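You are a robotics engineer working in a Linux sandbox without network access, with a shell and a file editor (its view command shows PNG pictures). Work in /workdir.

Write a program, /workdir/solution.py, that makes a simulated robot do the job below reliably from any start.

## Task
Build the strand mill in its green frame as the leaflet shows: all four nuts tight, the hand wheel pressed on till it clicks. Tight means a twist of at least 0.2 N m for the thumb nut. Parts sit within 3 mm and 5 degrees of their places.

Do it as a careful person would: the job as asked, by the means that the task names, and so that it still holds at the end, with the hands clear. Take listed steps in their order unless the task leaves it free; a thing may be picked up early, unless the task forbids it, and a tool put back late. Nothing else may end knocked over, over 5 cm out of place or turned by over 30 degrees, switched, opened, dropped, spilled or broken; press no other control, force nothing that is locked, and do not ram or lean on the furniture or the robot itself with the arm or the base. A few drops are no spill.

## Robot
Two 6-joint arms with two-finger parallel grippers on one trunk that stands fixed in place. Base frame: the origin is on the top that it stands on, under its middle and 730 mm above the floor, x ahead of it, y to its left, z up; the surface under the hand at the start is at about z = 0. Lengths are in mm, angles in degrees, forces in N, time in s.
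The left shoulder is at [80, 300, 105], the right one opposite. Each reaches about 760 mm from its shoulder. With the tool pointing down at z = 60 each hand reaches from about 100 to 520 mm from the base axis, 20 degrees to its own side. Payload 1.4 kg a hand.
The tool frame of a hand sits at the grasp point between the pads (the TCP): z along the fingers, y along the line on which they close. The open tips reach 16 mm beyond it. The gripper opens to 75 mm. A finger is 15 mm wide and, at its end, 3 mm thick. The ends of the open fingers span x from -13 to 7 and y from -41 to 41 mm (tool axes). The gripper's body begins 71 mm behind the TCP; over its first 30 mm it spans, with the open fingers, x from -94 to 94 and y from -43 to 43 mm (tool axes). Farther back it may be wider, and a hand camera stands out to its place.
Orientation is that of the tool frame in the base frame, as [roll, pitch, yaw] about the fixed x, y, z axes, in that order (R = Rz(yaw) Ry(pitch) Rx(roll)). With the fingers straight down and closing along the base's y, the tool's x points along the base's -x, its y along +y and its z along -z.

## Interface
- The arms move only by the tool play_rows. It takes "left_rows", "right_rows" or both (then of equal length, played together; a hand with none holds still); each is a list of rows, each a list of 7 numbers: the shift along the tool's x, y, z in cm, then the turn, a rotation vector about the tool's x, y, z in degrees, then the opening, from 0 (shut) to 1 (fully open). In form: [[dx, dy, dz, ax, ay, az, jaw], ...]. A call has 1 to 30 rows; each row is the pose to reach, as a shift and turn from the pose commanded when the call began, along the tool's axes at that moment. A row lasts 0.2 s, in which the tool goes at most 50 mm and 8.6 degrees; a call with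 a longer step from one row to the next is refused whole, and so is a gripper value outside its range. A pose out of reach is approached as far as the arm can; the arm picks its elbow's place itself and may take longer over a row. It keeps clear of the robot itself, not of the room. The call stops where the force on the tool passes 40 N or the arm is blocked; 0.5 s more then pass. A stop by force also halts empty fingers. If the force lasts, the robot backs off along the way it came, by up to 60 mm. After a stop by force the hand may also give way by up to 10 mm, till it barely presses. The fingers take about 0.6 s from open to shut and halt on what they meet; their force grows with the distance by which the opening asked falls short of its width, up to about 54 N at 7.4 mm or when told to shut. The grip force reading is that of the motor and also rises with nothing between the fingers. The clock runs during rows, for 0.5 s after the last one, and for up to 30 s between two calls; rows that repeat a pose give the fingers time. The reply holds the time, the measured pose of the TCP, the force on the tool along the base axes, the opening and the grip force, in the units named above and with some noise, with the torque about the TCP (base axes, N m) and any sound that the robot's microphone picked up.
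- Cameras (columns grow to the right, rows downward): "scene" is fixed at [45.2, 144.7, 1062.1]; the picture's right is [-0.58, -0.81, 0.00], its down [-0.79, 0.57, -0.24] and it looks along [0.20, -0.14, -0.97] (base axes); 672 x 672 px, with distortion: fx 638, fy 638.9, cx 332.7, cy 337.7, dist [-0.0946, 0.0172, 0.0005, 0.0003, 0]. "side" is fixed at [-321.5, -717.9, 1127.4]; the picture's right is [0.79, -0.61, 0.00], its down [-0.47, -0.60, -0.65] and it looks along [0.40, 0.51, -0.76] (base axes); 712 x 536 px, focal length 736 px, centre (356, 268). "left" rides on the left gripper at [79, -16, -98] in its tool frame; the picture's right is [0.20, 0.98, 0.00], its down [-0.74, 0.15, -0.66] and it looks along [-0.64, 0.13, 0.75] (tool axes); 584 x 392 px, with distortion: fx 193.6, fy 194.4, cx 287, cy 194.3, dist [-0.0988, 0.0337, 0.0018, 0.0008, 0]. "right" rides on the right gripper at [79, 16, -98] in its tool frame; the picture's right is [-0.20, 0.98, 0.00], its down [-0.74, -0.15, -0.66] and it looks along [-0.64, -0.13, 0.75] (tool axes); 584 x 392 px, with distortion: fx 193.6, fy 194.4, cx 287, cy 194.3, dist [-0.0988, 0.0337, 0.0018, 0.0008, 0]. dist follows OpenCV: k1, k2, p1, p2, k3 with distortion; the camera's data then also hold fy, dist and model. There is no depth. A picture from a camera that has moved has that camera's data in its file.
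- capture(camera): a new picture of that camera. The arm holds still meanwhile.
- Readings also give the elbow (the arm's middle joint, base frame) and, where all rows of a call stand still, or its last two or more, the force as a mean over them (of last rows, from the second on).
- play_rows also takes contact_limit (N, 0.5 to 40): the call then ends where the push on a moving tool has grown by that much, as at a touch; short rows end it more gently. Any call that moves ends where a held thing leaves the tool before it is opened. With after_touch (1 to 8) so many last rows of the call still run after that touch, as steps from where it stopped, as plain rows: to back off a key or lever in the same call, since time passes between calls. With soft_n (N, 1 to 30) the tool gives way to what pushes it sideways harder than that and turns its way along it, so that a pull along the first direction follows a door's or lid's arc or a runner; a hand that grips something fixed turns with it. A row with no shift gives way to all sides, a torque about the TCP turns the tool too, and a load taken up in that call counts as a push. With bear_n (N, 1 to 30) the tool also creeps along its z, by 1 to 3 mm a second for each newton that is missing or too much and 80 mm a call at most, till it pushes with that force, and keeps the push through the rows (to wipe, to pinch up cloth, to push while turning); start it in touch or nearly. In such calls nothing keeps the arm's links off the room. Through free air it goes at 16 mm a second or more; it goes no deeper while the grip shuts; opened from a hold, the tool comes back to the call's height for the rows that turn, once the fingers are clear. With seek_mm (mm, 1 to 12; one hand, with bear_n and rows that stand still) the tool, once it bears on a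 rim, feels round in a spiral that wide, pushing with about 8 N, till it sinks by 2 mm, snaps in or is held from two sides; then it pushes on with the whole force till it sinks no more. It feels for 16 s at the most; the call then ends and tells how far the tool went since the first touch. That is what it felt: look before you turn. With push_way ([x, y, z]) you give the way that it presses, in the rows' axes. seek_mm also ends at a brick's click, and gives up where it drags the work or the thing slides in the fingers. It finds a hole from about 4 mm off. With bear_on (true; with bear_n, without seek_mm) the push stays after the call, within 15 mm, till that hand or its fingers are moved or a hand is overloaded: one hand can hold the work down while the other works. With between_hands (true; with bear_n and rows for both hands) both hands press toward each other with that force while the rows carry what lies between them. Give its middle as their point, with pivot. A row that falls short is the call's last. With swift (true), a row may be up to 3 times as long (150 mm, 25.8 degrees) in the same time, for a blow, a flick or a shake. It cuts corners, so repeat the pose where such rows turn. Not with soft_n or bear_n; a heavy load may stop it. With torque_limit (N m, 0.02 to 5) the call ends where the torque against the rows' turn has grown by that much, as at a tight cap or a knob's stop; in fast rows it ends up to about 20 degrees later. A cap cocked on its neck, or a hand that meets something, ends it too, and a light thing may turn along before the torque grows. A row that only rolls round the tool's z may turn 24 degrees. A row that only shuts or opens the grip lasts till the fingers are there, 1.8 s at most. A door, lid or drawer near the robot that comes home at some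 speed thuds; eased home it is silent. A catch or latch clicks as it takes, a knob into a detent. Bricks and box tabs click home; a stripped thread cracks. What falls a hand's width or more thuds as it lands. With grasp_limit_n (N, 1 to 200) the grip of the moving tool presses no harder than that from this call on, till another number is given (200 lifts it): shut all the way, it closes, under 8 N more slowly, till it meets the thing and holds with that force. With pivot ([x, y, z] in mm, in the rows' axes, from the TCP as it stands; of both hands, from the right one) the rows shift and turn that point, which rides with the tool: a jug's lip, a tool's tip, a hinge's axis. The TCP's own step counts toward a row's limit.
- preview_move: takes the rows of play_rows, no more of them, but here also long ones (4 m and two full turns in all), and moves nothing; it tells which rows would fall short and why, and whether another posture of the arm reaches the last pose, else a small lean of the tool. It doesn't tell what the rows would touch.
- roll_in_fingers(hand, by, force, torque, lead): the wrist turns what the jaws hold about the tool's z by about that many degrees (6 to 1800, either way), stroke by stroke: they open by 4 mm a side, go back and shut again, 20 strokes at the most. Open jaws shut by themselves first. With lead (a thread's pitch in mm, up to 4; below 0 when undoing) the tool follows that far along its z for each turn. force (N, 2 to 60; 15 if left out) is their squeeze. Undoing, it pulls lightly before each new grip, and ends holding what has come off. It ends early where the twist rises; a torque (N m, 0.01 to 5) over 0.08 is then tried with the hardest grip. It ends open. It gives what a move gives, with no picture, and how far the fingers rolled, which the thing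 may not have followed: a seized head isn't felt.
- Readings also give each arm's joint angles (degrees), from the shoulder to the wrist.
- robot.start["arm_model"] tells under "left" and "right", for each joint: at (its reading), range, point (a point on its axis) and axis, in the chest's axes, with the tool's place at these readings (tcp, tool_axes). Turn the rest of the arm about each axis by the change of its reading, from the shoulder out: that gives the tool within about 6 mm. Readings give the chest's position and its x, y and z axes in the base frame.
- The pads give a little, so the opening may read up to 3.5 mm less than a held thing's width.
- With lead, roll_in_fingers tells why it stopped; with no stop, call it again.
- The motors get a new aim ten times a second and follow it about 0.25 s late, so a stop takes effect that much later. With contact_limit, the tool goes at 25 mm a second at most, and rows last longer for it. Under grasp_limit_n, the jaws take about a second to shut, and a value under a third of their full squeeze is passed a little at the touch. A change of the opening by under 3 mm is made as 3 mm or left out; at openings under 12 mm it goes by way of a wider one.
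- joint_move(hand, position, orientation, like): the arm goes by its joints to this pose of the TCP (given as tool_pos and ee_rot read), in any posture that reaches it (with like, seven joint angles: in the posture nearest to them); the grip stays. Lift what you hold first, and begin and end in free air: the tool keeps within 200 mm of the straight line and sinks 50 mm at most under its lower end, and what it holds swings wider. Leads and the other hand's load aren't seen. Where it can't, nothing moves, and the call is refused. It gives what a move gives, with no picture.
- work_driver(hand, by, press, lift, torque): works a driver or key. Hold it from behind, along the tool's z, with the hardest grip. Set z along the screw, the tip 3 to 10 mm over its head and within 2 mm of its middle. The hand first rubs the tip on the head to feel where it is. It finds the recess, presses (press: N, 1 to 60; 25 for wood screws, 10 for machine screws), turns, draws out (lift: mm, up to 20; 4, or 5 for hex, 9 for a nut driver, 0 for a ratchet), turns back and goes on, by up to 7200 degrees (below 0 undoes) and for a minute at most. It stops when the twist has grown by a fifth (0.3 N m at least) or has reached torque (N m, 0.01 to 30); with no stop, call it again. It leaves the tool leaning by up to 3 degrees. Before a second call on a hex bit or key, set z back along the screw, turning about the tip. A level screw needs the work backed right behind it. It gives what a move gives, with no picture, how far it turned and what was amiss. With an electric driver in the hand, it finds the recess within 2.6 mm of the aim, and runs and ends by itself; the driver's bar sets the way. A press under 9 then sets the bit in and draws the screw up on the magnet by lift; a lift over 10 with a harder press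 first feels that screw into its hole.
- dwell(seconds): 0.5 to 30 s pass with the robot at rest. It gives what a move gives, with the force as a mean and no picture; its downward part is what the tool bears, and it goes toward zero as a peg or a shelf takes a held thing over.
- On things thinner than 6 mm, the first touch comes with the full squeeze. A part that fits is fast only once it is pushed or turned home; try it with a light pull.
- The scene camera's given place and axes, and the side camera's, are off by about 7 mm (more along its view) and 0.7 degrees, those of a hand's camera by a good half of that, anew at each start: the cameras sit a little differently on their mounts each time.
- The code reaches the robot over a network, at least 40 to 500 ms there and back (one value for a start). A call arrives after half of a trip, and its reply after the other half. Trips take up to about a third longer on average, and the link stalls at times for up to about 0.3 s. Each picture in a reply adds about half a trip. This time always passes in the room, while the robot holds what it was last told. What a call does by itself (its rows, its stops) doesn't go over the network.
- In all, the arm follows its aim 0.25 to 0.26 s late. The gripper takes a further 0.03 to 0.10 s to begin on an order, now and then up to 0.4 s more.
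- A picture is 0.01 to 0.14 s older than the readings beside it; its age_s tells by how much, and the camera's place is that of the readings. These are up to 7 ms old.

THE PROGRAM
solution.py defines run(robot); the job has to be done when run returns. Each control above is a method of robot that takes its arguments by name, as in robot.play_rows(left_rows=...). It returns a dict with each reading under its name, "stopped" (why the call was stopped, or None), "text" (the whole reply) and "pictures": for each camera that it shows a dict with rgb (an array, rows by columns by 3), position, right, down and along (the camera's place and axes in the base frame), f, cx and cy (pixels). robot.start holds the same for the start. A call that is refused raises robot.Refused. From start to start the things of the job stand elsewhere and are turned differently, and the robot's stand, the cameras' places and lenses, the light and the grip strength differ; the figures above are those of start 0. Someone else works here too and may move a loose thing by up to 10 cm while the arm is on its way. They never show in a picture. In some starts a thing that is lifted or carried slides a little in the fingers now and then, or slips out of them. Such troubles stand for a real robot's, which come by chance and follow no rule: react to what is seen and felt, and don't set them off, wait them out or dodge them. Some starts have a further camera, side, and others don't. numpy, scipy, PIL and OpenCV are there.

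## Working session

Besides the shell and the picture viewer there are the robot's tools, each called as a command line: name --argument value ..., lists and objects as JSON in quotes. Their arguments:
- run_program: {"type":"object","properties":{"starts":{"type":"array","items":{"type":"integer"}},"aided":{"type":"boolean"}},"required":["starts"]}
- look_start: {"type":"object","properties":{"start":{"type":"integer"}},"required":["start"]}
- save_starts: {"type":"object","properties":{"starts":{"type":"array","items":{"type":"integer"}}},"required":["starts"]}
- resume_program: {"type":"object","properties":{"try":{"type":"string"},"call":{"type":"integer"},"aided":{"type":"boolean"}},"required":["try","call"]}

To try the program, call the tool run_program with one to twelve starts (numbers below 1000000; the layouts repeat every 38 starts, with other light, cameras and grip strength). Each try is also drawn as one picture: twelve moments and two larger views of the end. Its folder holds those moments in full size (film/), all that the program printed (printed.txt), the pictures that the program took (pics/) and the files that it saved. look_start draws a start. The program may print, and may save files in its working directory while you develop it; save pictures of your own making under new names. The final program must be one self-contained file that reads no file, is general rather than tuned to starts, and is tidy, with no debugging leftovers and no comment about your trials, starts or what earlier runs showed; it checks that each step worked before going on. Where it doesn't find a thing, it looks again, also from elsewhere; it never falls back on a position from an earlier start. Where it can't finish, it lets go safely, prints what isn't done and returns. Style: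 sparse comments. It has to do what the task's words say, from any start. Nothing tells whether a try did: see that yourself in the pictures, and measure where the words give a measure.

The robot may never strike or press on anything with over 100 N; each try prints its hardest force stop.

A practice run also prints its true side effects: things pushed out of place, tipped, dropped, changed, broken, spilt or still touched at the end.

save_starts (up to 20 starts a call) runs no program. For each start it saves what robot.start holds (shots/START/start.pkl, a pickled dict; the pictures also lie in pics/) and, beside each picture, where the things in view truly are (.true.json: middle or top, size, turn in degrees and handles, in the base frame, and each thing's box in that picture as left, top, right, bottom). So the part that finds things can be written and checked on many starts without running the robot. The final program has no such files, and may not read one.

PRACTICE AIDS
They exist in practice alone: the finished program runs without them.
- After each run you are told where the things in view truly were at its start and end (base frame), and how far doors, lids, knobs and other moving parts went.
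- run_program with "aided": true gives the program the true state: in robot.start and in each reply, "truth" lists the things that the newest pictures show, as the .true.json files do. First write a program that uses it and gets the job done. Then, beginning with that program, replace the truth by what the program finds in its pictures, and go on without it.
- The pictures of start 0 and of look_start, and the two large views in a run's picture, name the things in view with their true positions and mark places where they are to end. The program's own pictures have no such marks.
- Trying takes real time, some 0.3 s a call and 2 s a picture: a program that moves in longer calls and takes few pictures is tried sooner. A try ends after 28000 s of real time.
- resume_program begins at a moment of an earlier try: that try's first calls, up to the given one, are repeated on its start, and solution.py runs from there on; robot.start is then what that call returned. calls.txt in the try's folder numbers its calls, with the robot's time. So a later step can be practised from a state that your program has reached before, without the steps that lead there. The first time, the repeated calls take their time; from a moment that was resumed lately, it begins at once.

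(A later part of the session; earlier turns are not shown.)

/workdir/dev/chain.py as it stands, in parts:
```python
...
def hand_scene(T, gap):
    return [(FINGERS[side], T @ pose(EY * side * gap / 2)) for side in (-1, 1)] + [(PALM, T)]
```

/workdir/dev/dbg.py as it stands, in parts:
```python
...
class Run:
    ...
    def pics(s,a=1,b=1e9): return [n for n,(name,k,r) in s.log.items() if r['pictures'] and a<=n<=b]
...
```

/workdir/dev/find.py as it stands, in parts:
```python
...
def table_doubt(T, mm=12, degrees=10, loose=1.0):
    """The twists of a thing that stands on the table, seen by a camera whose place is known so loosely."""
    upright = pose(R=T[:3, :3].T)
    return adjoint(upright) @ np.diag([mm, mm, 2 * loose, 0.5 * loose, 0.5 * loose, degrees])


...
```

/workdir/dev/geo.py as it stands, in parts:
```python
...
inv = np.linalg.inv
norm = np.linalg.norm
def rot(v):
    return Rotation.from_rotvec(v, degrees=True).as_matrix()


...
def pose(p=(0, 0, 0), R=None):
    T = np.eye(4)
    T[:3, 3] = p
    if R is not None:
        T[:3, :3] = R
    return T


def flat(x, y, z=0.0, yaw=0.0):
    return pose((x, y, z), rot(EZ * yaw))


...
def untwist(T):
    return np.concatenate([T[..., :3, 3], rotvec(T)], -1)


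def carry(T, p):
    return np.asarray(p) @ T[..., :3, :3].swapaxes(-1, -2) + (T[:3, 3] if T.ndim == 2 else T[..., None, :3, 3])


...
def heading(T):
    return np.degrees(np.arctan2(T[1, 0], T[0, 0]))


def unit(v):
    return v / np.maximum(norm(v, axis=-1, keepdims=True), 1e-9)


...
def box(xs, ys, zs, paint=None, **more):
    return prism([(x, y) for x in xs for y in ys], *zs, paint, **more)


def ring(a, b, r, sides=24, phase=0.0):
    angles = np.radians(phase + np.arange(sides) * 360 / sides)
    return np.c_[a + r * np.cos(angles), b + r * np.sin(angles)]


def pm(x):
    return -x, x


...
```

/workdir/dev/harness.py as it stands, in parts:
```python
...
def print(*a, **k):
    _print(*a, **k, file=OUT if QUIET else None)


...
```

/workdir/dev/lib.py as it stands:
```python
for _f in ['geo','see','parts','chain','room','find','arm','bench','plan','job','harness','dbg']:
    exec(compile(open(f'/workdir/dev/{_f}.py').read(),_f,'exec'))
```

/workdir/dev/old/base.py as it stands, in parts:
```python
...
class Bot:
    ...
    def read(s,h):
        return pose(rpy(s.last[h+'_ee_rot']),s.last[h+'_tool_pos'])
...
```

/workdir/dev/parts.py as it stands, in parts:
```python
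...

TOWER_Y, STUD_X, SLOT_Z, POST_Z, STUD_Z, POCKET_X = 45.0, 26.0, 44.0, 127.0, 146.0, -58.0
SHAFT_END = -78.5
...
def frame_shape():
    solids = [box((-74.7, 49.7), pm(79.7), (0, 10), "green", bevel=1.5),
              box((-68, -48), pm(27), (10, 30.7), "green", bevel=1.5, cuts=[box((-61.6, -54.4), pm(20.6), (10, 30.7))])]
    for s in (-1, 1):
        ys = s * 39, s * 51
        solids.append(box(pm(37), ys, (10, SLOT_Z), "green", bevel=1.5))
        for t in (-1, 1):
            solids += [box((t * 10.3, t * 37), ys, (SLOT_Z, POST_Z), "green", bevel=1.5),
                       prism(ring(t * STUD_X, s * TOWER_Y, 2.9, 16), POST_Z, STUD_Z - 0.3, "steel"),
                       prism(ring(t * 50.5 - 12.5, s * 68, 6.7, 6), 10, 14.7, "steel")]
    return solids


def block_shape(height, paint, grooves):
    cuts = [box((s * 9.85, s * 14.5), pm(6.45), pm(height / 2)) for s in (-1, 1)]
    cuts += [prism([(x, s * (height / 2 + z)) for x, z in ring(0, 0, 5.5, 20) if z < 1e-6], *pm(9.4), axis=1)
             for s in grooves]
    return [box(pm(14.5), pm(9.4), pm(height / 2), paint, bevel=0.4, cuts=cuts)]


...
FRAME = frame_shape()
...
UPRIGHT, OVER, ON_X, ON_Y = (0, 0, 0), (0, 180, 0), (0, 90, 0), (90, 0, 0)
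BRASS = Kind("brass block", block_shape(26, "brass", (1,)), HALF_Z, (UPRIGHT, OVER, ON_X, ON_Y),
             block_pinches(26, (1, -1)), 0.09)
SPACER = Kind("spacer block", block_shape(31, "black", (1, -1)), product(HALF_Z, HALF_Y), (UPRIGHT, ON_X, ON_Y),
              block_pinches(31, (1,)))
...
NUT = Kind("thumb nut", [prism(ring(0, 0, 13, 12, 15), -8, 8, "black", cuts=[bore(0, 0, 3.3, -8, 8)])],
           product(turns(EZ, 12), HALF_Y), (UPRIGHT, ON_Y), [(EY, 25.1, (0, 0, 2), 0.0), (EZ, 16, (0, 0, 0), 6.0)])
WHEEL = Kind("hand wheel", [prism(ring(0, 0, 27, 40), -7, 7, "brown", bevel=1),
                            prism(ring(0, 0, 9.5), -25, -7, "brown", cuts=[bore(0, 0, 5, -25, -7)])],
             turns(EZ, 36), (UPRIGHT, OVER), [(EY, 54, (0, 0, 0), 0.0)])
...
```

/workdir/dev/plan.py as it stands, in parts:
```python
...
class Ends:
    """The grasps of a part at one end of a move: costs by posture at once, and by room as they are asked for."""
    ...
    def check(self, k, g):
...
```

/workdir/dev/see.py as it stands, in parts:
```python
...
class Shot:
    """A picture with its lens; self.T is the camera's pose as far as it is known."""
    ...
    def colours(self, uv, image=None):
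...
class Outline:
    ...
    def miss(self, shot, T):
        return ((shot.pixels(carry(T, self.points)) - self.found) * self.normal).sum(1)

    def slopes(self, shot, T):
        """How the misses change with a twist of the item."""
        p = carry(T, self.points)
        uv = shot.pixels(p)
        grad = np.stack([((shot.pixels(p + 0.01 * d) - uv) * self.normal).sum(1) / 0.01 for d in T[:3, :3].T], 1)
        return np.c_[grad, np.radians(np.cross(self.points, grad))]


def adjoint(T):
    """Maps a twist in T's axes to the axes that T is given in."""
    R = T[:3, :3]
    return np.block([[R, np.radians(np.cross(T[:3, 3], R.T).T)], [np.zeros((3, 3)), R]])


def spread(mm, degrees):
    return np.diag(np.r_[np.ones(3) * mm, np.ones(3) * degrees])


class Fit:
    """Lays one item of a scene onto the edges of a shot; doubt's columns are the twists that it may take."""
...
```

run_program --starts '[0,2,5,7,9,10,13,20]' --aided true

```text
start 0: the program ran to its end; ended at 133 s after 100 calls; force stops 0; side effects: none; picture: runs/011_start0/film.png
truly, at the start (base frame, mm): brass bearing block middle [187.0, 70.0, 13.0], turned -85.0 degrees; black spacer block middle [121.0, 129.0, 16.0], turned -109.0 degrees; brass bearing block middle [382.0, 41.0, 13.0], turned -79.0 degrees; brass bearing block middle [121.0, 46.0, 13.0], turned 6.0 degrees; black spacer block middle [95.0, -152.0, 16.0], turned 145.0 degrees; brass bearing block middle [285.0, 135.0, 13.0], turned -94.0 degrees; steel roller middle [253.0, 234.0, 25.0], turned 0.0 degrees; red rubber roller middle [317.0, 245.0, 25.0], turned 0.0 degrees; clamp bar middle [365.0, -246.0, 18.0], turned -90.0 degrees; clamp bar middle [365.0, -304.0, 18.0], turned -90.0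 degrees; blue strand guide middle [335.0, -410.0, 46.0], turned -90.0 degrees; thumb nut middle [493.0, -278.0, 8.0], turned 157.0 degrees; thumb nut middle [406.0, -181.0, 8.0], turned -20.0 degrees; thumb nut middle [241.0, 37.0, 8.0], turned 27.0 degrees; thumb nut middle [132.0, -243.0, 8.0], turned 78.0 degrees; wooden hand wheel middle [228.0, -381.0, 16.0], turned -35.0 degrees
truly, at the end (base frame, mm): brass bearing block middle [335.0, -135.0, 58.0], turned -90.0 degrees; black spacer block middle [121.0, 129.0, 16.0], turned -109.0 degrees; brass bearing block middle [382.0, 41.0, 13.0], turned -79.0 degrees; brass bearing block middle [335.0, -45.0, 58.0], turned -90.0 degrees; black spacer block middle [95.0, -152.0, 16.0], turned 145.0 degrees; brass bearing block middle [285.0, 135.0, 13.0], turned -94.0 degrees; steel roller middle [253.0, 234.0, 25.0], turned 0.0 degrees; red rubber roller middle [317.0, 245.0, 25.0], turned 0.0 degrees; clamp bar middle [365.0, -246.0, 18.0], turned -90.0 degrees; clamp bar middle [365.0, -304.0, 18.0], turned -90.0 degrees; blue strand guide middle [335.0, -410.0, 46.0], turned -90.0 degrees; thumb nut middle [493.0, -278.0, 8.0], turned 157.0 degrees; thumb nut middle [241.0, 37.0, 8.0], turned 27.0 degrees; thumb nut middle [132.0, -243.0, 8.0], turned 78.0 degrees; wooden hand wheel middle [228.0, -381.0, 16.0], turned -35.0 degrees; leaflet middle [583.0, 16.0, 133.0], turned -97.0 degrees
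lower right brass block right felt [ 0.55 -0.48  0.  ] in 5
lower left brass block right felt [0.52 0.48 0.  ] in 4
calls 100 cpu 9

start 2: the program ran to its end; ended at 104 s after 62 calls; force stops 0; side effects: none; picture: runs/011_start2/film.png
truly, at the start (base frame, mm): brass bearing block middle [434.0, 122.0, 13.0], turned -44.0 degrees; black spacer block middle [218.0, 12.0, 16.0], turned 135.0 degrees; brass bearing block middle [395.0, 69.0, 13.0], turned -75.0 degrees; brass bearing block middle [126.0, 199.0, 13.0], turned 156.0 degrees; black spacer block middle [197.0, 216.0, 16.0], turned 43.0 degrees; brass bearing block middle [266.0, 72.0, 13.0], turned -121.0 degrees; steel roller middle [253.0, 234.0, 25.0], turned 0.0 degrees; red rubber roller middle [317.0, 245.0, 25.0], turned 0.0 degrees; clamp bar middle [365.0, -246.0, 18.0], turned -90.0 degrees; clamp bar middle [365.0, -304.0, 18.0], turned -90.0 degrees; blue strand guide middle [335.0, -410.0, 46.0], turned -90.0 degrees; thumb nut middle [143.0, -104.0, 8.0], turned 18.0 degrees; thumb nut middle [348.0, 77.0, 8.0], turned -86.0 degrees; thumb nut middle [281.0, -356.0, 8.0], turned -56.0 degrees; thumb nut middle [218.0, -92.0, 8.0], turned 145.0 degrees; wooden hand wheel middle [417.0, -420.0, 16.0], turned 51.0 degrees
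truly, at the end (base frame, mm): brass bearing block middle [335.0, -45.0, 58.0], turned -90.0 degrees; black spacer block middle [218.0, 12.0, 16.0], turned 135.0 degrees; brass bearing block middle [395.0, 69.0, 13.0], turned -75.0 degrees; brass bearing block middle [126.0, 199.0, 13.0], turned 156.0 degrees; black spacer block middle [197.0, 216.0, 16.0], turned 43.0 degrees; brass bearing block middle [266.0, 72.0, 13.0], turned -121.0 degrees; steel roller middle [253.0, 234.0, 25.0], turned 0.0 degrees; red rubber roller middle [317.0, 245.0, 25.0], turned 0.0 degrees; clamp bar middle [365.0, -246.0, 18.0], turned -90.0 degrees; clamp bar middle [365.0, -304.0, 18.0], turned -90.0 degrees; blue strand guide middle [335.0, -410.0, 46.0], turned -90.0 degrees; thumb nut middle [143.0, -104.0, 8.0], turned 18.0 degrees; thumb nut middle [348.0, 77.0, 8.0], turned -86.0 degrees; thumb nut middle [281.0, -356.0, 8.0], turned -56.0 degrees; thumb nut middle [218.0, -92.0, 8.0], turned 145.0 degrees; wooden hand wheel middle [417.0, -420.0, 16.0], turned 51.0 degrees
lower left brass block right felt [ 1.2  -0.48  0.  ] in 4
Traceback (most recent call last):
  File "solution.py", line 1518, in run
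    experiment(Job(robot))
    ~~~~~~~~~~^^^^^^^^^^^^
  File "solution.py", line 1532, in experiment
    c,part,seat,arm,*_=job.choose(step)
    ^^^^^^^^^^^^^^^^^^
ValueError: not enough values to unpack (expected at least 4, got 1)

calls 62 cpu 7

start 5: the program ran to its end; ended at 179 s after 99 calls; force stops 0; side effects: none; picture: runs/011_start5/film.png
truly, at the start (base frame, mm): brass bearing block middle [162.0, 188.0, 13.0], turned -76.0 degrees; black spacer block middle [429.0, -55.0, 16.0], turned 8.0 degrees; brass bearing block middle [410.0, 230.0, 13.0], turned -71.0 degrees; brass bearing block middle [393.0, 320.0, 13.0], turned 120.0 degrees; black spacer block middle [214.0, 34.0, 16.0], turned -168.0 degrees; brass bearing block middle [263.0, 269.0, 13.0], turned -128.0 degrees; steel roller middle [253.0, 384.0, 25.0], turned 0.0 degrees; red rubber roller middle [317.0, 395.0, 25.0], turned 0.0 degrees; clamp bar middle [365.0, -96.0, 18.0], turned -90.0 degrees; clamp bar middle [365.0, -154.0, 18.0], turned -90.0 degrees; blue strand guide middle [335.0, -260.0, 46.0], turned -90.0 degrees; thumb nut middle [451.0, -208.0, 8.0], turned -44.0 degrees; thumb nut middle [298.0, -348.0, 8.0], turned 6.0 degrees; thumb nut middle [259.0, -227.0, 8.0], turned 45.0 degrees; thumb nut middle [185.0, 92.0, 8.0], turned -119.0 degrees; wooden hand wheel middle [248.0, -71.0, 16.0], turned 91.0 degrees
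truly, at the end (base frame, mm): brass bearing block middle [335.0, 15.0, 58.0], turned -90.0 degrees; black spacer block middle [429.0, -55.0, 16.0], turned 8.0 degrees; brass bearing block middle [410.0, 230.0, 13.0], turned -71.0 degrees; brass bearing block middle [335.0, 105.0, 58.0], turned 90.0 degrees; black spacer block middle [214.0, 34.0, 16.0], turned -168.0 degrees; brass bearing block middle [263.0, 269.0, 13.0], turned -128.0 degrees; steel roller middle [253.0, 384.0, 25.0], turned 0.0 degrees; red rubber roller middle [317.0, 395.0, 25.0], turned 0.0 degrees; clamp bar middle [365.0, -96.0, 18.0], turned -90.0 degrees; clamp bar middle [365.0, -154.0, 18.0], turned -90.0 degrees; blue strand guide middle [335.0, -260.0, 46.0], turned -90.0 degrees; thumb nut middle [451.0, -208.0, 8.0], turned -44.0 degrees; thumb nut middle [298.0, -348.0, 8.0], turned 6.0 degrees; thumb nut middle [259.0, -227.0, 8.0], turned 45.0 degrees; thumb nut middle [185.0, 92.0, 8.0], turned -119.0 degrees; wooden hand wheel middle [248.0, -71.0, 16.0], turned 91.0 degrees
lower left brass block left felt [ 0.3  -0.26  0.  ] in 4
lower right brass block left felt [0.31 0.28 0.  ] in 5
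calls 99 cpu 9

start 7: the program ran to its end; ended at 73 s after 28 calls; force stops 0; side effects: none; picture: runs/011_start7/film.png
truly, at the start (base frame, mm): brass bearing block middle [202.0, -88.0, 13.0], turned -110.0 degrees; black spacer block middle [428.0, 343.0, 16.0], turned -171.0 degrees; brass bearing block middle [429.0, 100.0, 13.0], turned -65.0 degrees; brass bearing block middle [303.0, 203.0, 13.0], turned -142.0 degrees; black spacer block middle [384.0, 188.0, 16.0], turned 155.0 degrees; brass bearing block middle [237.0, 184.0, 13.0], turned -127.0 degrees; steel roller middle [253.0, 384.0, 25.0], turned 0.0 degrees; red rubber roller middle [317.0, 395.0, 25.0], turned 0.0 degrees; clamp bar middle [365.0, -96.0, 18.0], turned -90.0 degrees; clamp bar middle [365.0, -154.0, 18.0], turned -90.0 degrees; blue strand guide middle [335.0, -260.0, 46.0], turned -90.0 degrees; thumb nut middle [121.0, -99.0, 8.0], turned 48.0 degrees; thumb nut middle [492.0, -231.0, 8.0], turned 48.0 degrees; thumb nut middle [317.0, -327.0, 8.0], turned -150.0 degrees; thumb nut middle [136.0, -49.0, 8.0], turned 18.0 degrees; wooden hand wheel middle [153.0, -171.0, 16.0], turned 68.0 degrees
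truly, at the end (base frame, mm): brass bearing block middle [202.0, -88.0, 13.0], turned -110.0 degrees; black spacer block middle [428.0, 343.0, 16.0], turned -171.0 degrees; brass bearing block middle [429.0, 100.0, 13.0], turned -65.0 degrees; brass bearing block middle [354.0, 283.0, 13.0], turned -157.0 degrees; black spacer block middle [384.0, 188.0, 16.0], turned 155.0 degrees; brass bearing block middle [237.0, 184.0, 13.0], turned -127.0 degrees; steel roller middle [253.0, 384.0, 25.0], turned 0.0 degrees; red rubber roller middle [317.0, 395.0, 25.0], turned 0.0 degrees; clamp bar middle [365.0, -96.0, 18.0], turned -90.0 degrees; clamp bar middle [365.0, -154.0, 18.0], turned -90.0 degrees; blue strand guide middle [335.0, -260.0, 46.0], turned -90.0 degrees; thumb nut middle [121.0, -99.0, 8.0], turned 48.0 degrees; thumb nut middle [492.0, -231.0, 8.0], turned 48.0 degrees; thumb nut middle [317.0, -327.0, 8.0], turned -150.0 degrees; thumb nut middle [136.0, -49.0, 8.0], turned 18.0 degrees; wooden hand wheel middle [153.0, -171.0, 16.0], turned 68.0 degrees
Traceback (most recent call last):
  File "solution.py", line 1518, in run
    experiment(Job(robot))
    ~~~~~~~~~~^^^^^^^^^^^^
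  File "solution.py", line 1533, in experiment
    job.inspect(arm,part)
    ~~~~~~~~~~~^^^^^^^^^^
  File "solution.py", line 1320, in inspect
    part.T = fits[0].place
             ~~~~^^^
IndexError: list index out of range

calls 28 cpu 6

start 9: the program ran to its end; ended at 101 s after 64 calls; force stops 0; side effects: none; picture: runs/011_start9/film.png
truly, at the start (base frame, mm): brass bearing block middle [264.0, -35.0, 13.0], turned 21.0 degrees; black spacer block middle [107.0, 445.0, 16.0], turned -115.0 degrees; brass bearing block middle [293.0, 294.0, 13.0], turned -104.0 degrees; brass bearing block middle [398.0, 505.0, 13.0], turned -101.0 degrees; black spacer block middle [425.0, 56.0, 16.0], turned 134.0 degrees; brass bearing block middle [361.0, 288.0, 13.0], turned -57.0 degrees; steel roller middle [253.0, 434.0, 25.0], turned 0.0 degrees; red rubber roller middle [317.0, 445.0, 25.0], turned 0.0 degrees; clamp bar middle [365.0, -46.0, 18.0], turned -90.0 degrees; clamp bar middle [365.0, -104.0, 18.0], turned -90.0 degrees; blue strand guide middle [335.0, -210.0, 46.0], turned -90.0 degrees; thumb nut middle [318.0, 238.0, 8.0], turned -51.0 degrees; thumb nut middle [219.0, 171.0, 8.0], turned 148.0 degrees; thumb nut middle [434.0, 190.0, 8.0], turned -132.0 degrees; thumb nut middle [103.0, -63.0, 8.0], turned 12.0 degrees; wooden hand wheel middle [240.0, -110.0, 16.0], turned 24.0 degrees
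truly, at the end (base frame, mm): brass bearing block middle [335.0, 65.0, 58.0], turned -90.0 degrees; black spacer block middle [107.0, 445.0, 16.0], turned -115.0 degrees; brass bearing block middle [293.0, 294.0, 13.0], turned -104.0 degrees; brass bearing block middle [398.0, 505.0, 13.0], turned -101.0 degrees; black spacer block middle [425.0, 56.0, 16.0], turned 134.0 degrees; brass bearing block middle [361.0, 288.0, 13.0], turned -57.0 degrees; steel roller middle [253.0, 434.0, 25.0], turned 0.0 degrees; red rubber roller middle [317.0, 445.0, 25.0], turned 0.0 degrees; clamp bar middle [365.0, -46.0, 18.0], turned -90.0 degrees; clamp bar middle [365.0, -104.0, 18.0], turned -90.0 degrees; blue strand guide middle [335.0, -210.0, 46.0], turned -90.0 degrees; thumb nut middle [318.0, 238.0, 8.0], turned -51.0 degrees; thumb nut middle [219.0, 171.0, 8.0], turned 148.0 degrees; thumb nut middle [434.0, 190.0, 8.0], turned -132.0 degrees; thumb nut middle [103.0, -63.0, 8.0], turned 12.0 degrees; wooden hand wheel middle [240.0, -110.0, 16.0], turned 24.0 degrees
lower right brass block right felt [ 1.45 -0.73  0.  ] in 5
Traceback (most recent call last):
  File "solution.py", line 1518, in run
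    experiment(Job(robot))
    ~~~~~~~~~~^^^^^^^^^^^^
  File "solution.py", line 1532, in experiment
    c,part,seat,arm,*_=job.choose(step)
    ^^^^^^^^^^^^^^^^^^
ValueError: not enough values to unpack (expected at least 4, got 1)

calls 64 cpu 8

start 10: the program ran to its end; ended at 154 s after 101 calls; force stops 0; side effects: none; picture: runs/011_start10/film.png
truly, at the start (base frame, mm): brass bearing block middle [201.0, 252.0, 13.0], turned 38.0 degrees; black spacer block middle [145.0, -108.0, 16.0], turned -10.0 degrees; brass bearing block middle [285.0, 19.0, 13.0], turned -91.0 degrees; brass bearing block middle [255.0, 122.0, 13.0], turned -151.0 degrees; black spacer block middle [320.0, 98.0, 16.0], turned -21.0 degrees; brass bearing block middle [386.0, 73.0, 13.0], turned -121.0 degrees; steel roller middle [253.0, 234.0, 25.0], turned 0.0 degrees; red rubber roller middle [317.0, 245.0, 25.0], turned 0.0 degrees; clamp bar middle [365.0, -246.0, 18.0], turned -90.0 degrees; clamp bar middle [365.0, -304.0, 18.0], turned -90.0 degrees; blue strand guide middle [335.0, -410.0, 46.0], turned -90.0 degrees; thumb nut middle [183.0, -284.0, 8.0], turned -128.0 degrees; thumb nut middle [468.0, -313.0, 8.0], turned 13.0 degrees; thumb nut middle [423.0, 4.0, 8.0], turned 2.0 degrees; thumb nut middle [439.0, -227.0, 8.0], turned 137.0 degrees; wooden hand wheel middle [214.0, -47.0, 16.0], turned -79.0 degrees
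truly, at the end (base frame, mm): brass bearing block middle [335.0, -45.0, 58.0], turned -90.0 degrees; black spacer block middle [145.0, -108.0, 16.0], turned -10.0 degrees; brass bearing block middle [285.0, 19.0, 13.0], turned -91.0 degrees; brass bearing block middle [335.0, -135.0, 58.0], turned 89.0 degrees; black spacer block middle [320.0, 98.0, 16.0], turned -21.0 degrees; brass bearing block middle [386.0, 73.0, 13.0], turned -121.0 degrees; steel roller middle [253.0, 234.0, 25.0], turned 0.0 degrees; red rubber roller middle [317.0, 245.0, 25.0], turned 0.0 degrees; clamp bar middle [365.0, -246.0, 18.0], turned -90.0 degrees; clamp bar middle [365.0, -304.0, 18.0], turned -90.0 degrees; blue strand guide middle [335.0, -410.0, 46.0], turned -90.0 degrees; thumb nut middle [183.0, -284.0, 8.0], turned -128.0 degrees; thumb nut middle [468.0, -313.0, 8.0], turned 13.0 degrees; thumb nut middle [423.0, 4.0, 8.0], turned 2.0 degrees; thumb nut middle [439.0, -227.0, 8.0], turned 137.0 degrees; wooden hand wheel middle [214.0, -47.0, 16.0], turned -79.0 degrees
lower right brass block right felt [ 0.37 -0.33  0.  ] in 5
lower left brass block right felt [ 1.07 -0.34  0.  ] in 5
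calls 101 cpu 9

start 13: the program ran to its end; ended at 161 s after 101 calls; force stops 0; side effects: none; picture: runs/011_start13/film.png
truly, at the start (base frame, mm): brass bearing block middle [98.0, 13.0, 13.0], turned 17.0 degrees; black spacer block middle [447.0, 378.0, 16.0], turned -157.0 degrees; brass bearing block middle [244.0, 148.0, 13.0], turned -123.0 degrees; brass bearing block middle [323.0, 110.0, 13.0], turned -79.0 degrees; black spacer block middle [372.0, 105.0, 16.0], turned -122.0 degrees; brass bearing block middle [450.0, 34.0, 13.0], turned -88.0 degrees; steel roller middle [253.0, 284.0, 25.0], turned 0.0 degrees; red rubber roller middle [317.0, 295.0, 25.0], turned 0.0 degrees; clamp bar middle [365.0, -196.0, 18.0], turned -90.0 degrees; clamp bar middle [365.0, -254.0, 18.0], turned -90.0 degrees; blue strand guide middle [335.0, -360.0, 46.0], turned -90.0 degrees; thumb nut middle [169.0, -57.0, 8.0], turned -1.0 degrees; thumb nut middle [420.0, -80.0, 8.0], turned -72.0 degrees; thumb nut middle [201.0, -299.0, 8.0], turned 4.0 degrees; thumb nut middle [439.0, -279.0, 8.0], turned -68.0 degrees; wooden hand wheel middle [483.0, -392.0, 16.0], turned 172.0 degrees
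truly, at the end (base frame, mm): brass bearing block middle [335.0, 5.0, 58.0], turned -90.0 degrees; black spacer block middle [447.0, 378.0, 16.0], turned -157.0 degrees; brass bearing block middle [244.0, 148.0, 13.0], turned -123.0 degrees; brass bearing block middle [335.0, -85.0, 58.0], turned -90.0 degrees; black spacer block middle [372.0, 105.0, 16.0], turned -122.0 degrees; brass bearing block middle [450.0, 34.0, 13.0], turned -88.0 degrees; steel roller middle [253.0, 284.0, 25.0], turned 0.0 degrees; red rubber roller middle [317.0, 295.0, 25.0], turned 0.0 degrees; clamp bar middle [365.0, -196.0, 18.0], turned -90.0 degrees; clamp bar middle [365.0, -254.0, 18.0], turned -90.0 degrees; blue strand guide middle [335.0, -360.0, 46.0], turned -90.0 degrees; thumb nut middle [169.0, -57.0, 8.0], turned -1.0 degrees; thumb nut middle [420.0, -80.0, 8.0], turned -72.0 degrees; thumb nut middle [201.0, -299.0, 8.0], turned 4.0 degrees; thumb nut middle [439.0, -279.0, 8.0], turned -68.0 degrees; wooden hand wheel middle [483.0, -392.0, 16.0], turned 172.0 degrees
lower right brass block right felt [0.28 0.37 0.  ] in 4
lower left brass block right felt [ 1.72 -0.94  0.  ] in 4
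calls 101 cpu 10

start 20: the program ran to its end; ended at 144 s after 74 calls; force stops 0; side effects: none; picture: runs/011_start20/film.png
truly, at the start (base frame, mm): brass bearing block middle [413.0, -63.0, 13.0], turned -86.0 degrees; black spacer block middle [273.0, 134.0, 16.0], turned 152.0 degrees; brass bearing block middle [327.0, 52.0, 13.0], turned -72.0 degrees; brass bearing block middle [441.0, -9.0, 13.0], turned 55.0 degrees; black spacer block middle [411.0, 155.0, 16.0], turned 101.0 degrees; brass bearing block middle [329.0, 139.0, 13.0], turned -114.0 degrees; steel roller middle [253.0, 234.0, 25.0], turned 0.0 degrees; red rubber roller middle [317.0, 245.0, 25.0], turned 0.0 degrees; clamp bar middle [365.0, -246.0, 18.0], turned -90.0 degrees; clamp bar middle [365.0, -304.0, 18.0], turned -90.0 degrees; blue strand guide middle [335.0, -410.0, 46.0], turned -90.0 degrees; thumb nut middle [220.0, -288.0, 8.0], turned -124.0 degrees; thumb nut middle [500.0, -395.0, 8.0], turned 113.0 degrees; thumb nut middle [451.0, -154.0, 8.0], turned 89.0 degrees; thumb nut middle [206.0, -174.0, 8.0], turned 9.0 degrees; wooden hand wheel middle [203.0, -415.0, 16.0], turned -24.0 degrees
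truly, at the end (base frame, mm): brass bearing block middle [413.0, -63.0, 13.0], turned -86.0 degrees; black spacer block middle [273.0, 134.0, 16.0], turned 152.0 degrees; brass bearing block middle [327.0, 52.0, 13.0], turned -72.0 degrees; brass bearing block middle [335.0, -135.0, 58.0], turned 90.0 degrees; black spacer block middle [411.0, 155.0, 16.0], turned 101.0 degrees; brass bearing block middle [329.0, 139.0, 13.0], turned -114.0 degrees; steel roller middle [253.0, 234.0, 25.0], turned 0.0 degrees; red rubber roller middle [317.0, 245.0, 25.0], turned 0.0 degrees; clamp bar middle [365.0, -246.0, 18.0], turned -90.0 degrees; clamp bar middle [365.0, -304.0, 18.0], turned -90.0 degrees; blue strand guide middle [335.0, -410.0, 46.0], turned -90.0 degrees; thumb nut middle [220.0, -288.0, 8.0], turned -124.0 degrees; thumb nut middle [500.0, -395.0, 8.0], turned 113.0 degrees; thumb nut middle [451.0, -154.0, 8.0], turned 89.0 degrees; thumb nut middle [206.0, -174.0, 8.0], turned 9.0 degrees; wooden hand wheel middle [203.0, -415.0, 16.0], turned -24.0 degrees
lower right brass block right felt [-0.09  0.08  0.  ] in 4
Traceback (most recent call last):
  File "solution.py", line 1518, in run
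    experiment(Job(robot))
    ~~~~~~~~~~^^^^^^^^^^^^
  File "solution.py", line 1532, in experiment
    c,part,seat,arm,*_=job.choose(step)
    ^^^^^^^^^^^^^^^^^^
ValueError: not enough values to unpack (expected at least 4, got 1)

calls 74 cpu 9
```

```bash
cd /workdir/dev; cat > ba2.py <<'E'
exec(open('/workdir/dev/lib.py').read())
from scipy.sparse import lil_matrix,coo_matrix
from scipy.sparse.linalg import spsolve
KN={'brass':BRASS,'spacer':SPACER,'nut':NUT,'wheel':WHEEL}
def truthM(th):
    g=[t for t in th if 'guide' in t['name']][0];yaw=g['yaw']+90
    return flat(*g['centre'][:2],0,yaw)@flat(0,320)
def alltruth(R):
    th=list(R.log[0][2]['truth'])
    if not any('guide' in t['name'] for t in th):
        th+=[t for n in R.pics() for t in R.log[n][2].get('truth',[]) if 'guide' in t['name']][:1]
    return th
def parts_at(R,n,M):
    out=[]
    for x in R.log[n][2].get('truth',[]):
        k=[v for nm,v in KN.items() if nm in x['name']]
        if not k:continue
        k=k[0];c=carry(inv(M),np.array(x['centre']));yaw=x['yaw']+90-heading(M)
        if c[2]>20:continue
        if k is WHEEL:T=flat(c[0],c[1],25)
        else:T=flat(c[0],c[1],k.rests[0][2,3],yaw)@pose(R=rot(OVER if x['tilt']>120 else UPRIGHT))
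        out.append((k,T,tuple(x['centre'])))
    return out
def collect(runs):
  data=[]
  for run,st in runs:
    R=Run(run,st);M=truthM(alltruth(R));job=R.job(min(R.check))
    for n,tag,uv,tr,ms,T in R.notes:
        if tag!='frame':continue
        cam=R.log[n][1]['camera'];arm=job.arms[cam=='right'];shot=Shot(R.pic(n));ps=parts_at(R,n,M)
        last=R.log[max(m for m in R.log if m<n and 'left_finger_gap' in R.log[m][2])][2];gap=last[cam+'_finger_gap']
        if gap<22:continue
        scene=[(FRAME,T)]+[(k.solids,T@P) for k,P,_ in ps]+hand_scene(inv(arm.lens),gap)
        for i in range(len(ps)+1):
            if i and norm(scene[i][1][:3,3])>420:continue
            f=Fit(shot,scene,i,spread(2,.7) if i==0 else table_doubt(ps[i-1][1],3,3,1),(3,2,2))
            if f.score<.45 or f.count<25:
                if i==0:break
                continue
            o=f.outline;ms=o.miss(shot,f.T);w=o.trust/(1+(ms/.6)**2)**2
            a=shot.colours(o.found-2*o.normal).mean(-1);b=shot.colours(o.found+2*o.normal).mean(-1)
            solids=scene[i][0];E=np.concatenate([s.edges for s in solids]+[c.edges for s in solids for c in s.cuts])[o.edge]
            data.append(dict(st=st,cam=cam,n=n,kind='frame' if i==0 else ps[i-1][0].name,key=None if i==0 else ps[i-1][2],P=np.eye(4) if i==0 else ps[i-1][1],
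                 C=T,T=f.T,J=o.slopes(shot,f.T),ms=ms,w=w,a=a,b=b,E=E,rim=o.rim,paints=o.paints,pts=o.points,source=o.source))
  return data
def solve(data,free=True,bias=True):
    idx={};prior={}
    def I(k,s):
        if k not in idx:idx[k]=len(idx);prior[k]=s
        return idx[k]
    rows,cols,vals,rhs=[],[],[],[];r0=0
    for d in data:
        m=len(d['ms']);sw=np.sqrt(d['w'])/.35;rr=np.arange(m)+r0;r0+=m
        def add(k,s,v):
            nz=np.flatnonzero(v);rows.append(rr[nz]);cols.append(np.full(len(nz),I(k,s)));vals.append((v*sw)[nz])
        rhs.append(-(d['ms']+d['J']@untwist(inv(d['T'])@d['C']@d['P']))*sw)
        A=d['J']@adjoint(inv(d['P']))
        for k in range(6):add(('cam',d['st'],d['n'],k),50,A[:,k])
        if d['key']:
            B=d['J']@adjoint(pose(R=d['P'][:3,:3].T))
            for k,s in((0,.29),(1,.29),(5,.3 if 'block' in d['kind'] else 20)):add(('part',d['st'],d['key'],k),s,B[:,k])
        if bias:add(('bias',d['st'],d['cam']),1,(d['b']-d['a'])/(d['a']+d['b']+.05))
        if free:
            E=d['E'];flatedge=np.abs(E[:,0]-E[:,1])<1e-6
            round_=('nut' in d['kind'] or 'wheel' in d['kind'])|((d['kind']=='frame')&np.isin(d['source'],[4,5,7,8,11,12,14,15]))
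            for k in range(3):
                v=E[:,0,k];sym=not(d['kind']=='frame' and k==2) and d['kind']!='hand wheel'
                key=np.round(np.where((d['kind']=='frame')&(k==0)&~np.isin(np.abs(v).round(1),[STUD_X+0,10.3,37]),v,np.abs(v)) if sym else v,2)
                ok=flatedge[:,k]&(~round_|(k==2))
                for val in np.unique(key[ok]):
                    sel=ok&(key==val);add(('dim',d['kind'],'xyz'[k],float(val)),.02 if d['kind']!='frame' and k==2 else 2,d['J'][:,k]*sel*(np.sign(v) if sym and val>0 and not(d['kind']=='frame' and val==49.7) else 1))
            if d['kind']=='frame':
                stud=np.isin(d['source'],[4,7,11,14]);p=d['pts'];c=np.sign(p[:,:2])*(STUD_X,TOWER_Y)
                add(('dim','stud','x',26),2,d['J'][:,0]*stud*np.sign(p[:,0]));add(('dim','stud','y',45),2,d['J'][:,1]*stud*np.sign(p[:,1]))
                add(('dim','stud','r',2.9),2,(d['J'][:,:2]*unit(p[:,:2]-c)).sum(1)*stud)
            elif 'block' not in d['kind']:
                add(('dim',d['kind'],'r',0),2,(d['J'][:,:2]*unit(d['pts'][:,:2])).sum(1)*(norm(d['pts'][:,:2],axis=1)>11))
    A=coo_matrix((np.concatenate(vals),(np.concatenate(rows),np.concatenate(cols))),(r0,len(idx))).tocsr();b=np.concatenate(rhs)
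    N=(A.T@A).toarray()+np.diag([1/prior[k]**2 for k in idx]);C=inv(N);x=C@(A.T@b)
    print('rms',np.sqrt(((A@x-b)**2).sum()/sum(d['w'].sum() for d in data))*.35)
    return {k:(x[i],np.sqrt(C[i,i])) for k,i in idx.items()}
if __name__=='__main__':
    data=collect([(11,s) for s in(0,2,5,9,10,13,20)]);pickle.dump(data,open('ba2.pkl','wb'));print(len(data))
    solve(data,False,False);solve(data,False,True);X=solve(data)
    print('bias',[(k[1],k[2][0],round(float(v[0]),2)) for k,v in X.items() if k[0]=='bias'])
    for k in sorted(k for k in X if k[0]=='dim'):
        if X[k][1]<.35 and abs(X[k][0])>.02:print(k[1][:6],k[2],k[3],'-> %.2f +-%.2f'%(k[3]+X[k][0],X[k][1]),end=' | ')
E
time python3 ba2.py
```

```text
289
rms 0.2597193754771305
rms 0.25885140260673856
rms 0.20534258178780376
bias [(0, 'l', 0.17), (0, 'r', 0.06), (2, 'l', 0.17), (2, 'r', 0.1), (5, 'l', 0.09), (5, 'r', 0.05), (9, 'l', 0.14), (9, 'r', 0.15), (10, 'l', 0.07), (10, 'r', 0.06), (13, 'l', 0.09), (13, 'r', 0.13), (20, 'l', 0.14), (20, 'r', 0.17)]
brass  x 5.5 -> 5.47 +-0.07 | brass  x 9.85 -> 9.93 +-0.02 | brass  x 14.5 -> 14.39 +-0.01 | brass  y 6.45 -> 6.42 +-0.02 | brass  y 9.4 -> 9.35 +-0.01 | frame x -74.7 -> -74.75 +-0.02 | frame x -61.6 -> -61.68 +-0.04 | frame x -54.4 -> -54.52 +-0.03 | frame x -48.0 -> -48.03 +-0.03 | frame x 10.3 -> 10.27 +-0.01 | frame x 37.0 -> 37.07 +-0.01 | frame x 49.7 -> 49.81 +-0.03 | frame y 20.6 -> 20.57 +-0.06 | frame y 27.0 -> 26.94 +-0.04 | frame y 51.0 -> 50.96 +-0.01 | frame y 79.7 -> 79.76 +-0.02 | frame z 0.0 -> 0.92 +-0.03 | frame z 10.0 -> 11.41 +-0.03 | frame z 14.7 -> 16.14 +-0.04 | frame z 30.7 -> 32.12 +-0.05 | frame z 44.0 -> 45.50 +-0.07 | frame z 127.0 -> 128.55 +-0.03 | frame z 145.7 -> 147.37 +-0.05 | hand w r 0 -> -0.37 +-0.02 | hand w z -7.0 ->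 -7.04 +-0.02 | hand w z 7.0 -> 6.87 +-0.02 | spacer x 14.5 -> 14.40 +-0.02 | spacer y 9.4 -> 9.31 +-0.01 | stud x 26 -> 26.03 +-0.02 | thumb  r 0 -> -0.05 +-0.01 | 
real	0m8.891s
user	0m9.202s
sys	0m0.102s
```

```bash
cd /workdir/dev; python3 - <<'E'
s=open('parts.py').read()
s=s.replace("45.0, 26.0, 44.0, 127.0, 146.0, -58.0","45.0, 26.0, 45.3, 128.3, 147.2, -58.0")
s=s.replace("box((-74.7, 49.7), pm(79.7), (0, 10)","box((-74.8, 49.8), pm(79.8), (0.6, 11.2)").replace("(10, 30.7)","(11.2, 31.9)").replace("(10, SLOT_Z)","(11.2, SLOT_Z)").replace("STUD_Z - 0.3","STUD_Z").replace("6), 10, 14.7,","6), 11.2, 15.9,")
s=s.replace("box((s * 9.85, s * 14.5), pm(6.45)","box((s * 9.9, s * 14.4), pm(6.42)").replace("*pm(9.4), axis=1","*pm(9.35), axis=1").replace("box(pm(14.5), pm(9.4)","box(pm(14.4), pm(9.35)").replace("ring(0, 0, 27, 40)","ring(0, 0, 26.7, 40)")
open('parts.py','w').write(s)
E
grep -h -E "inspect|locate|grip" ../runs/011_start{0,9}/out.txt | sed 's/np.float[0-9]*//g' | cut -c1-150 | head -36
python3 - <<'E'
exec(open('/workdir/dev/lib.py').read())
for st in (2,9,20):
    R=Run(11,st);job=R.job(max(R.check));seat=[s for s in job.steps[0] if s.part is None][0]
    for p in job.parts:
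        if p.kind is BRASS and p.state=='loose':
            print(st,p.T[:3,3],round(heading(p.T)),round(p.T[2,2]),round(p.merit,2))
            if p.T[2,2]>0:
              for a in job.arms:
                room=job.room(a,[p]);o=[]
                for E in(Ends(a,room,BRASS,p.T),Ends(a,room,BRASS,seat.T,seat)):
                    n0=np.isfinite(E.costs.min(0)[:48]).sum()
                    for k,g in zip(*np.nonzero(np.isfinite(E.costs[:,:96]))):E.check(k,g)
                    c=E.costs.min(0)[:96].reshape(2,48).min(0);o.append((n0,{float(g*7.5):round(c[g]) for g in range(48) if np.isfinite(c[g])}))
                print('   ',a.name,o)
E
```

```text
  inspect [((0.68), 77, (0.76), (1.0)), ((0.58), 18, (0.77), (-1.0))]
  locate brass block 0.67 n93 s0.4 True 27 [ 0.23  0.47 -0.05] [-0.12 -0.08 -0.77 -0.07 -0.06 -0.  ]
  locate brass block 0.58 n87 s0.9 True 29 [ 0.79 -2.53 -0.64] [ 0.23  0.07  0.84 -0.04  0.02  0.03]
  locate brass block 0.57 n90 s1.0 True 32 [ 0.16 -0.14 -0.23] [ 0.21  0.09  0.63 -0.09  0.    0.04]
  locate brass block 0.58 n101 s0.3 True 37 [-1.38  0.23  0.35] [-0.02  0.08  0.14 -0.03  0.07  0.01]
  grip 0.54 n79 s0.6 39 [-0.23  0.03 -0.25  0.01 -0.13  0.05]
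  grip 0.67 n95 s0.9 41 [-0.27 -0.02  0.38  0.05 -0.18  0.06]
  grip 0.64 n88 s0.5 45 [ 0.06 -0.02  0.09  0.03 -0.14  0.04]
  grip 0.65 n82 s0.5 50 [-0.03 -0.01  0.16  0.02 -0.11  0.03]
  grip 0.61 n65 s0.3 56 [ 0.1   0.03 -0.04  0.05 -0.04  0.01]
  inspect [((0.43), 42, (0.73), (1.0)), ((0.37), 10, (0.74), (-0.9999999999999999))]
  locate brass block 0.42 n58 s0.3 True 67 [-0.26  0.06 -0.12] [ 0.11  0.06  0.12  0.1   0.05 -0.02]
  locate brass block 0.46 n69 s0.3 True 69 [ 1.4  -0.95 -0.56] [-0.02  0.02 -0.12  0.03  0.   -0.01]
  locate brass block 0.55 n61 s0.9 True 71 [-0.55  0.56  0.78] [ 0.17 -0.05  0.42 -0.02  0.1   0.01]
  locate brass block 0.47 n56 s0.6 True 76 [-0.17  0.71  0.97] [ 0.08 -0.02  0.3  -0.03  0.06  0.01]
  grip 0.40 n56 s0.9 78 [ 0.31  0.15  0.07 -0.04 -0.01  0.08]
  grip 0.52 n73 s0.5 80 [-0.19 -0.01  0.25  0.02 -0.06  0.06]
  grip 0.58 n80 s0.5 84 [-0.16  0.    0.08  0.03 -0.02  0.08]
  grip 0.62 n78 s0.8 86 [-0.19 -0.08  0.18  0.11 -0.02  0.04]
  grip 0.59 n66 s1.2 91 [-0.26 -0.14  0.36  0.11 -0.06  0.12]
  inspect [((0.82), 96, (0.93), (1.0)), ((0.65), 21, (0.93), (-0.9999999999999999))]
  locate brass block 0.80 n111 s1.3 True 27 [ 1.07 -1.06  0.11] [-0.76  0.42 -1.18 -0.06 -0.09  0.01]
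  locate brass block 0.76 n86 s1.4 True 29 [ 0.62 -1.2  -0.06] [-1.02 -0.9  -1.1   0.1  -0.1  -0.04]
  locate brass block 0.66 n84 s0.7 True 32 [ 0.4  -0.26  0.19] [-0.16 -0.04 -0.28 -0.06 -0.03  0.04]
  locate brass block 0.54 n62 s1.4 True 35 [ 0.17 -0.19 -0.49] [-0.51 -0.33 -0.57  0.12 -0.13 -0.06]
  grip 0.56 n60 s1.4 37 [ 0.8  -0.19  0.03  0.05  0.07 -0.09]
  grip 0.53 n54 s1.5 39 [-1.14 -0.13 -0.38  0.08 -0.   -0.09]
  grip 0.80 n85 s0.9 44 [-0.43  0.15  0.24 -0.04 -0.07 -0.  ]
  grip 0.75 n73 s0.4 49 [ 0.05  0.03  0.01 -0.02 -0.04 -0.06]
  grip 0.67 n65 s0.6 55 [ 0.26  0.05 -0.14  0.03  0.01 -0.08]
2 [ 59.89 159.01  13.  ] 13 -1 0.55
2 [-69.1  161.67  13.  ] -32 -1 0.41
2 [-208.15  288.59   13.  ] 69 1 0.34
    left [(np.int64(17), {}), (np.int64(9), {})]
    right [(np.int64(9), {}), (np.int64(10), {112.5: 13, 120.0: 5, 127.5: 7, 135.0: 9, 142.5: 9, 150.0: 9, 157.5: 9, 165.0: 8, 172.5: 11})]
9 [ 62.82 394.09  13.  ] 169 1 0.72
    left [(np.int64(12), {142.5: 7, 150.0: 1, 157.5: 1, 165.0: 0, 172.5: 0, 180.0: 0, 187.5: 1}), (np.int64(10), {})]
    right [(np.int64(0), {}), (np.int64(7), {112.5: 13, 120.0: 5, 217.5: 15, 225.0: 13, 232.5: 15, 240.0: 19})]
9 [ 25.45 179.31  13.  ] -146 -1 0.29
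9 [-44.57 184.92  13.  ] 168 -1 0.32
20 [ -6.27 227.82  13.  ] -24 -1 0.53
20 [ -8.93 141.38  13.  ] -160 -1 0.46
20 [78.25 31.26 13.  ] 92 1 0.38
    left [(np.int64(8), {}), (np.int64(7), {})]
    right [(np.int64(17), {}), (np.int64(9), {105.0: 14, 112.5: 7, 120.0: 5, 127.5: 7, 135.0: 9, 142.5: 9, 150.0: 9, 157.5: 9, 165.0: 9})]
```

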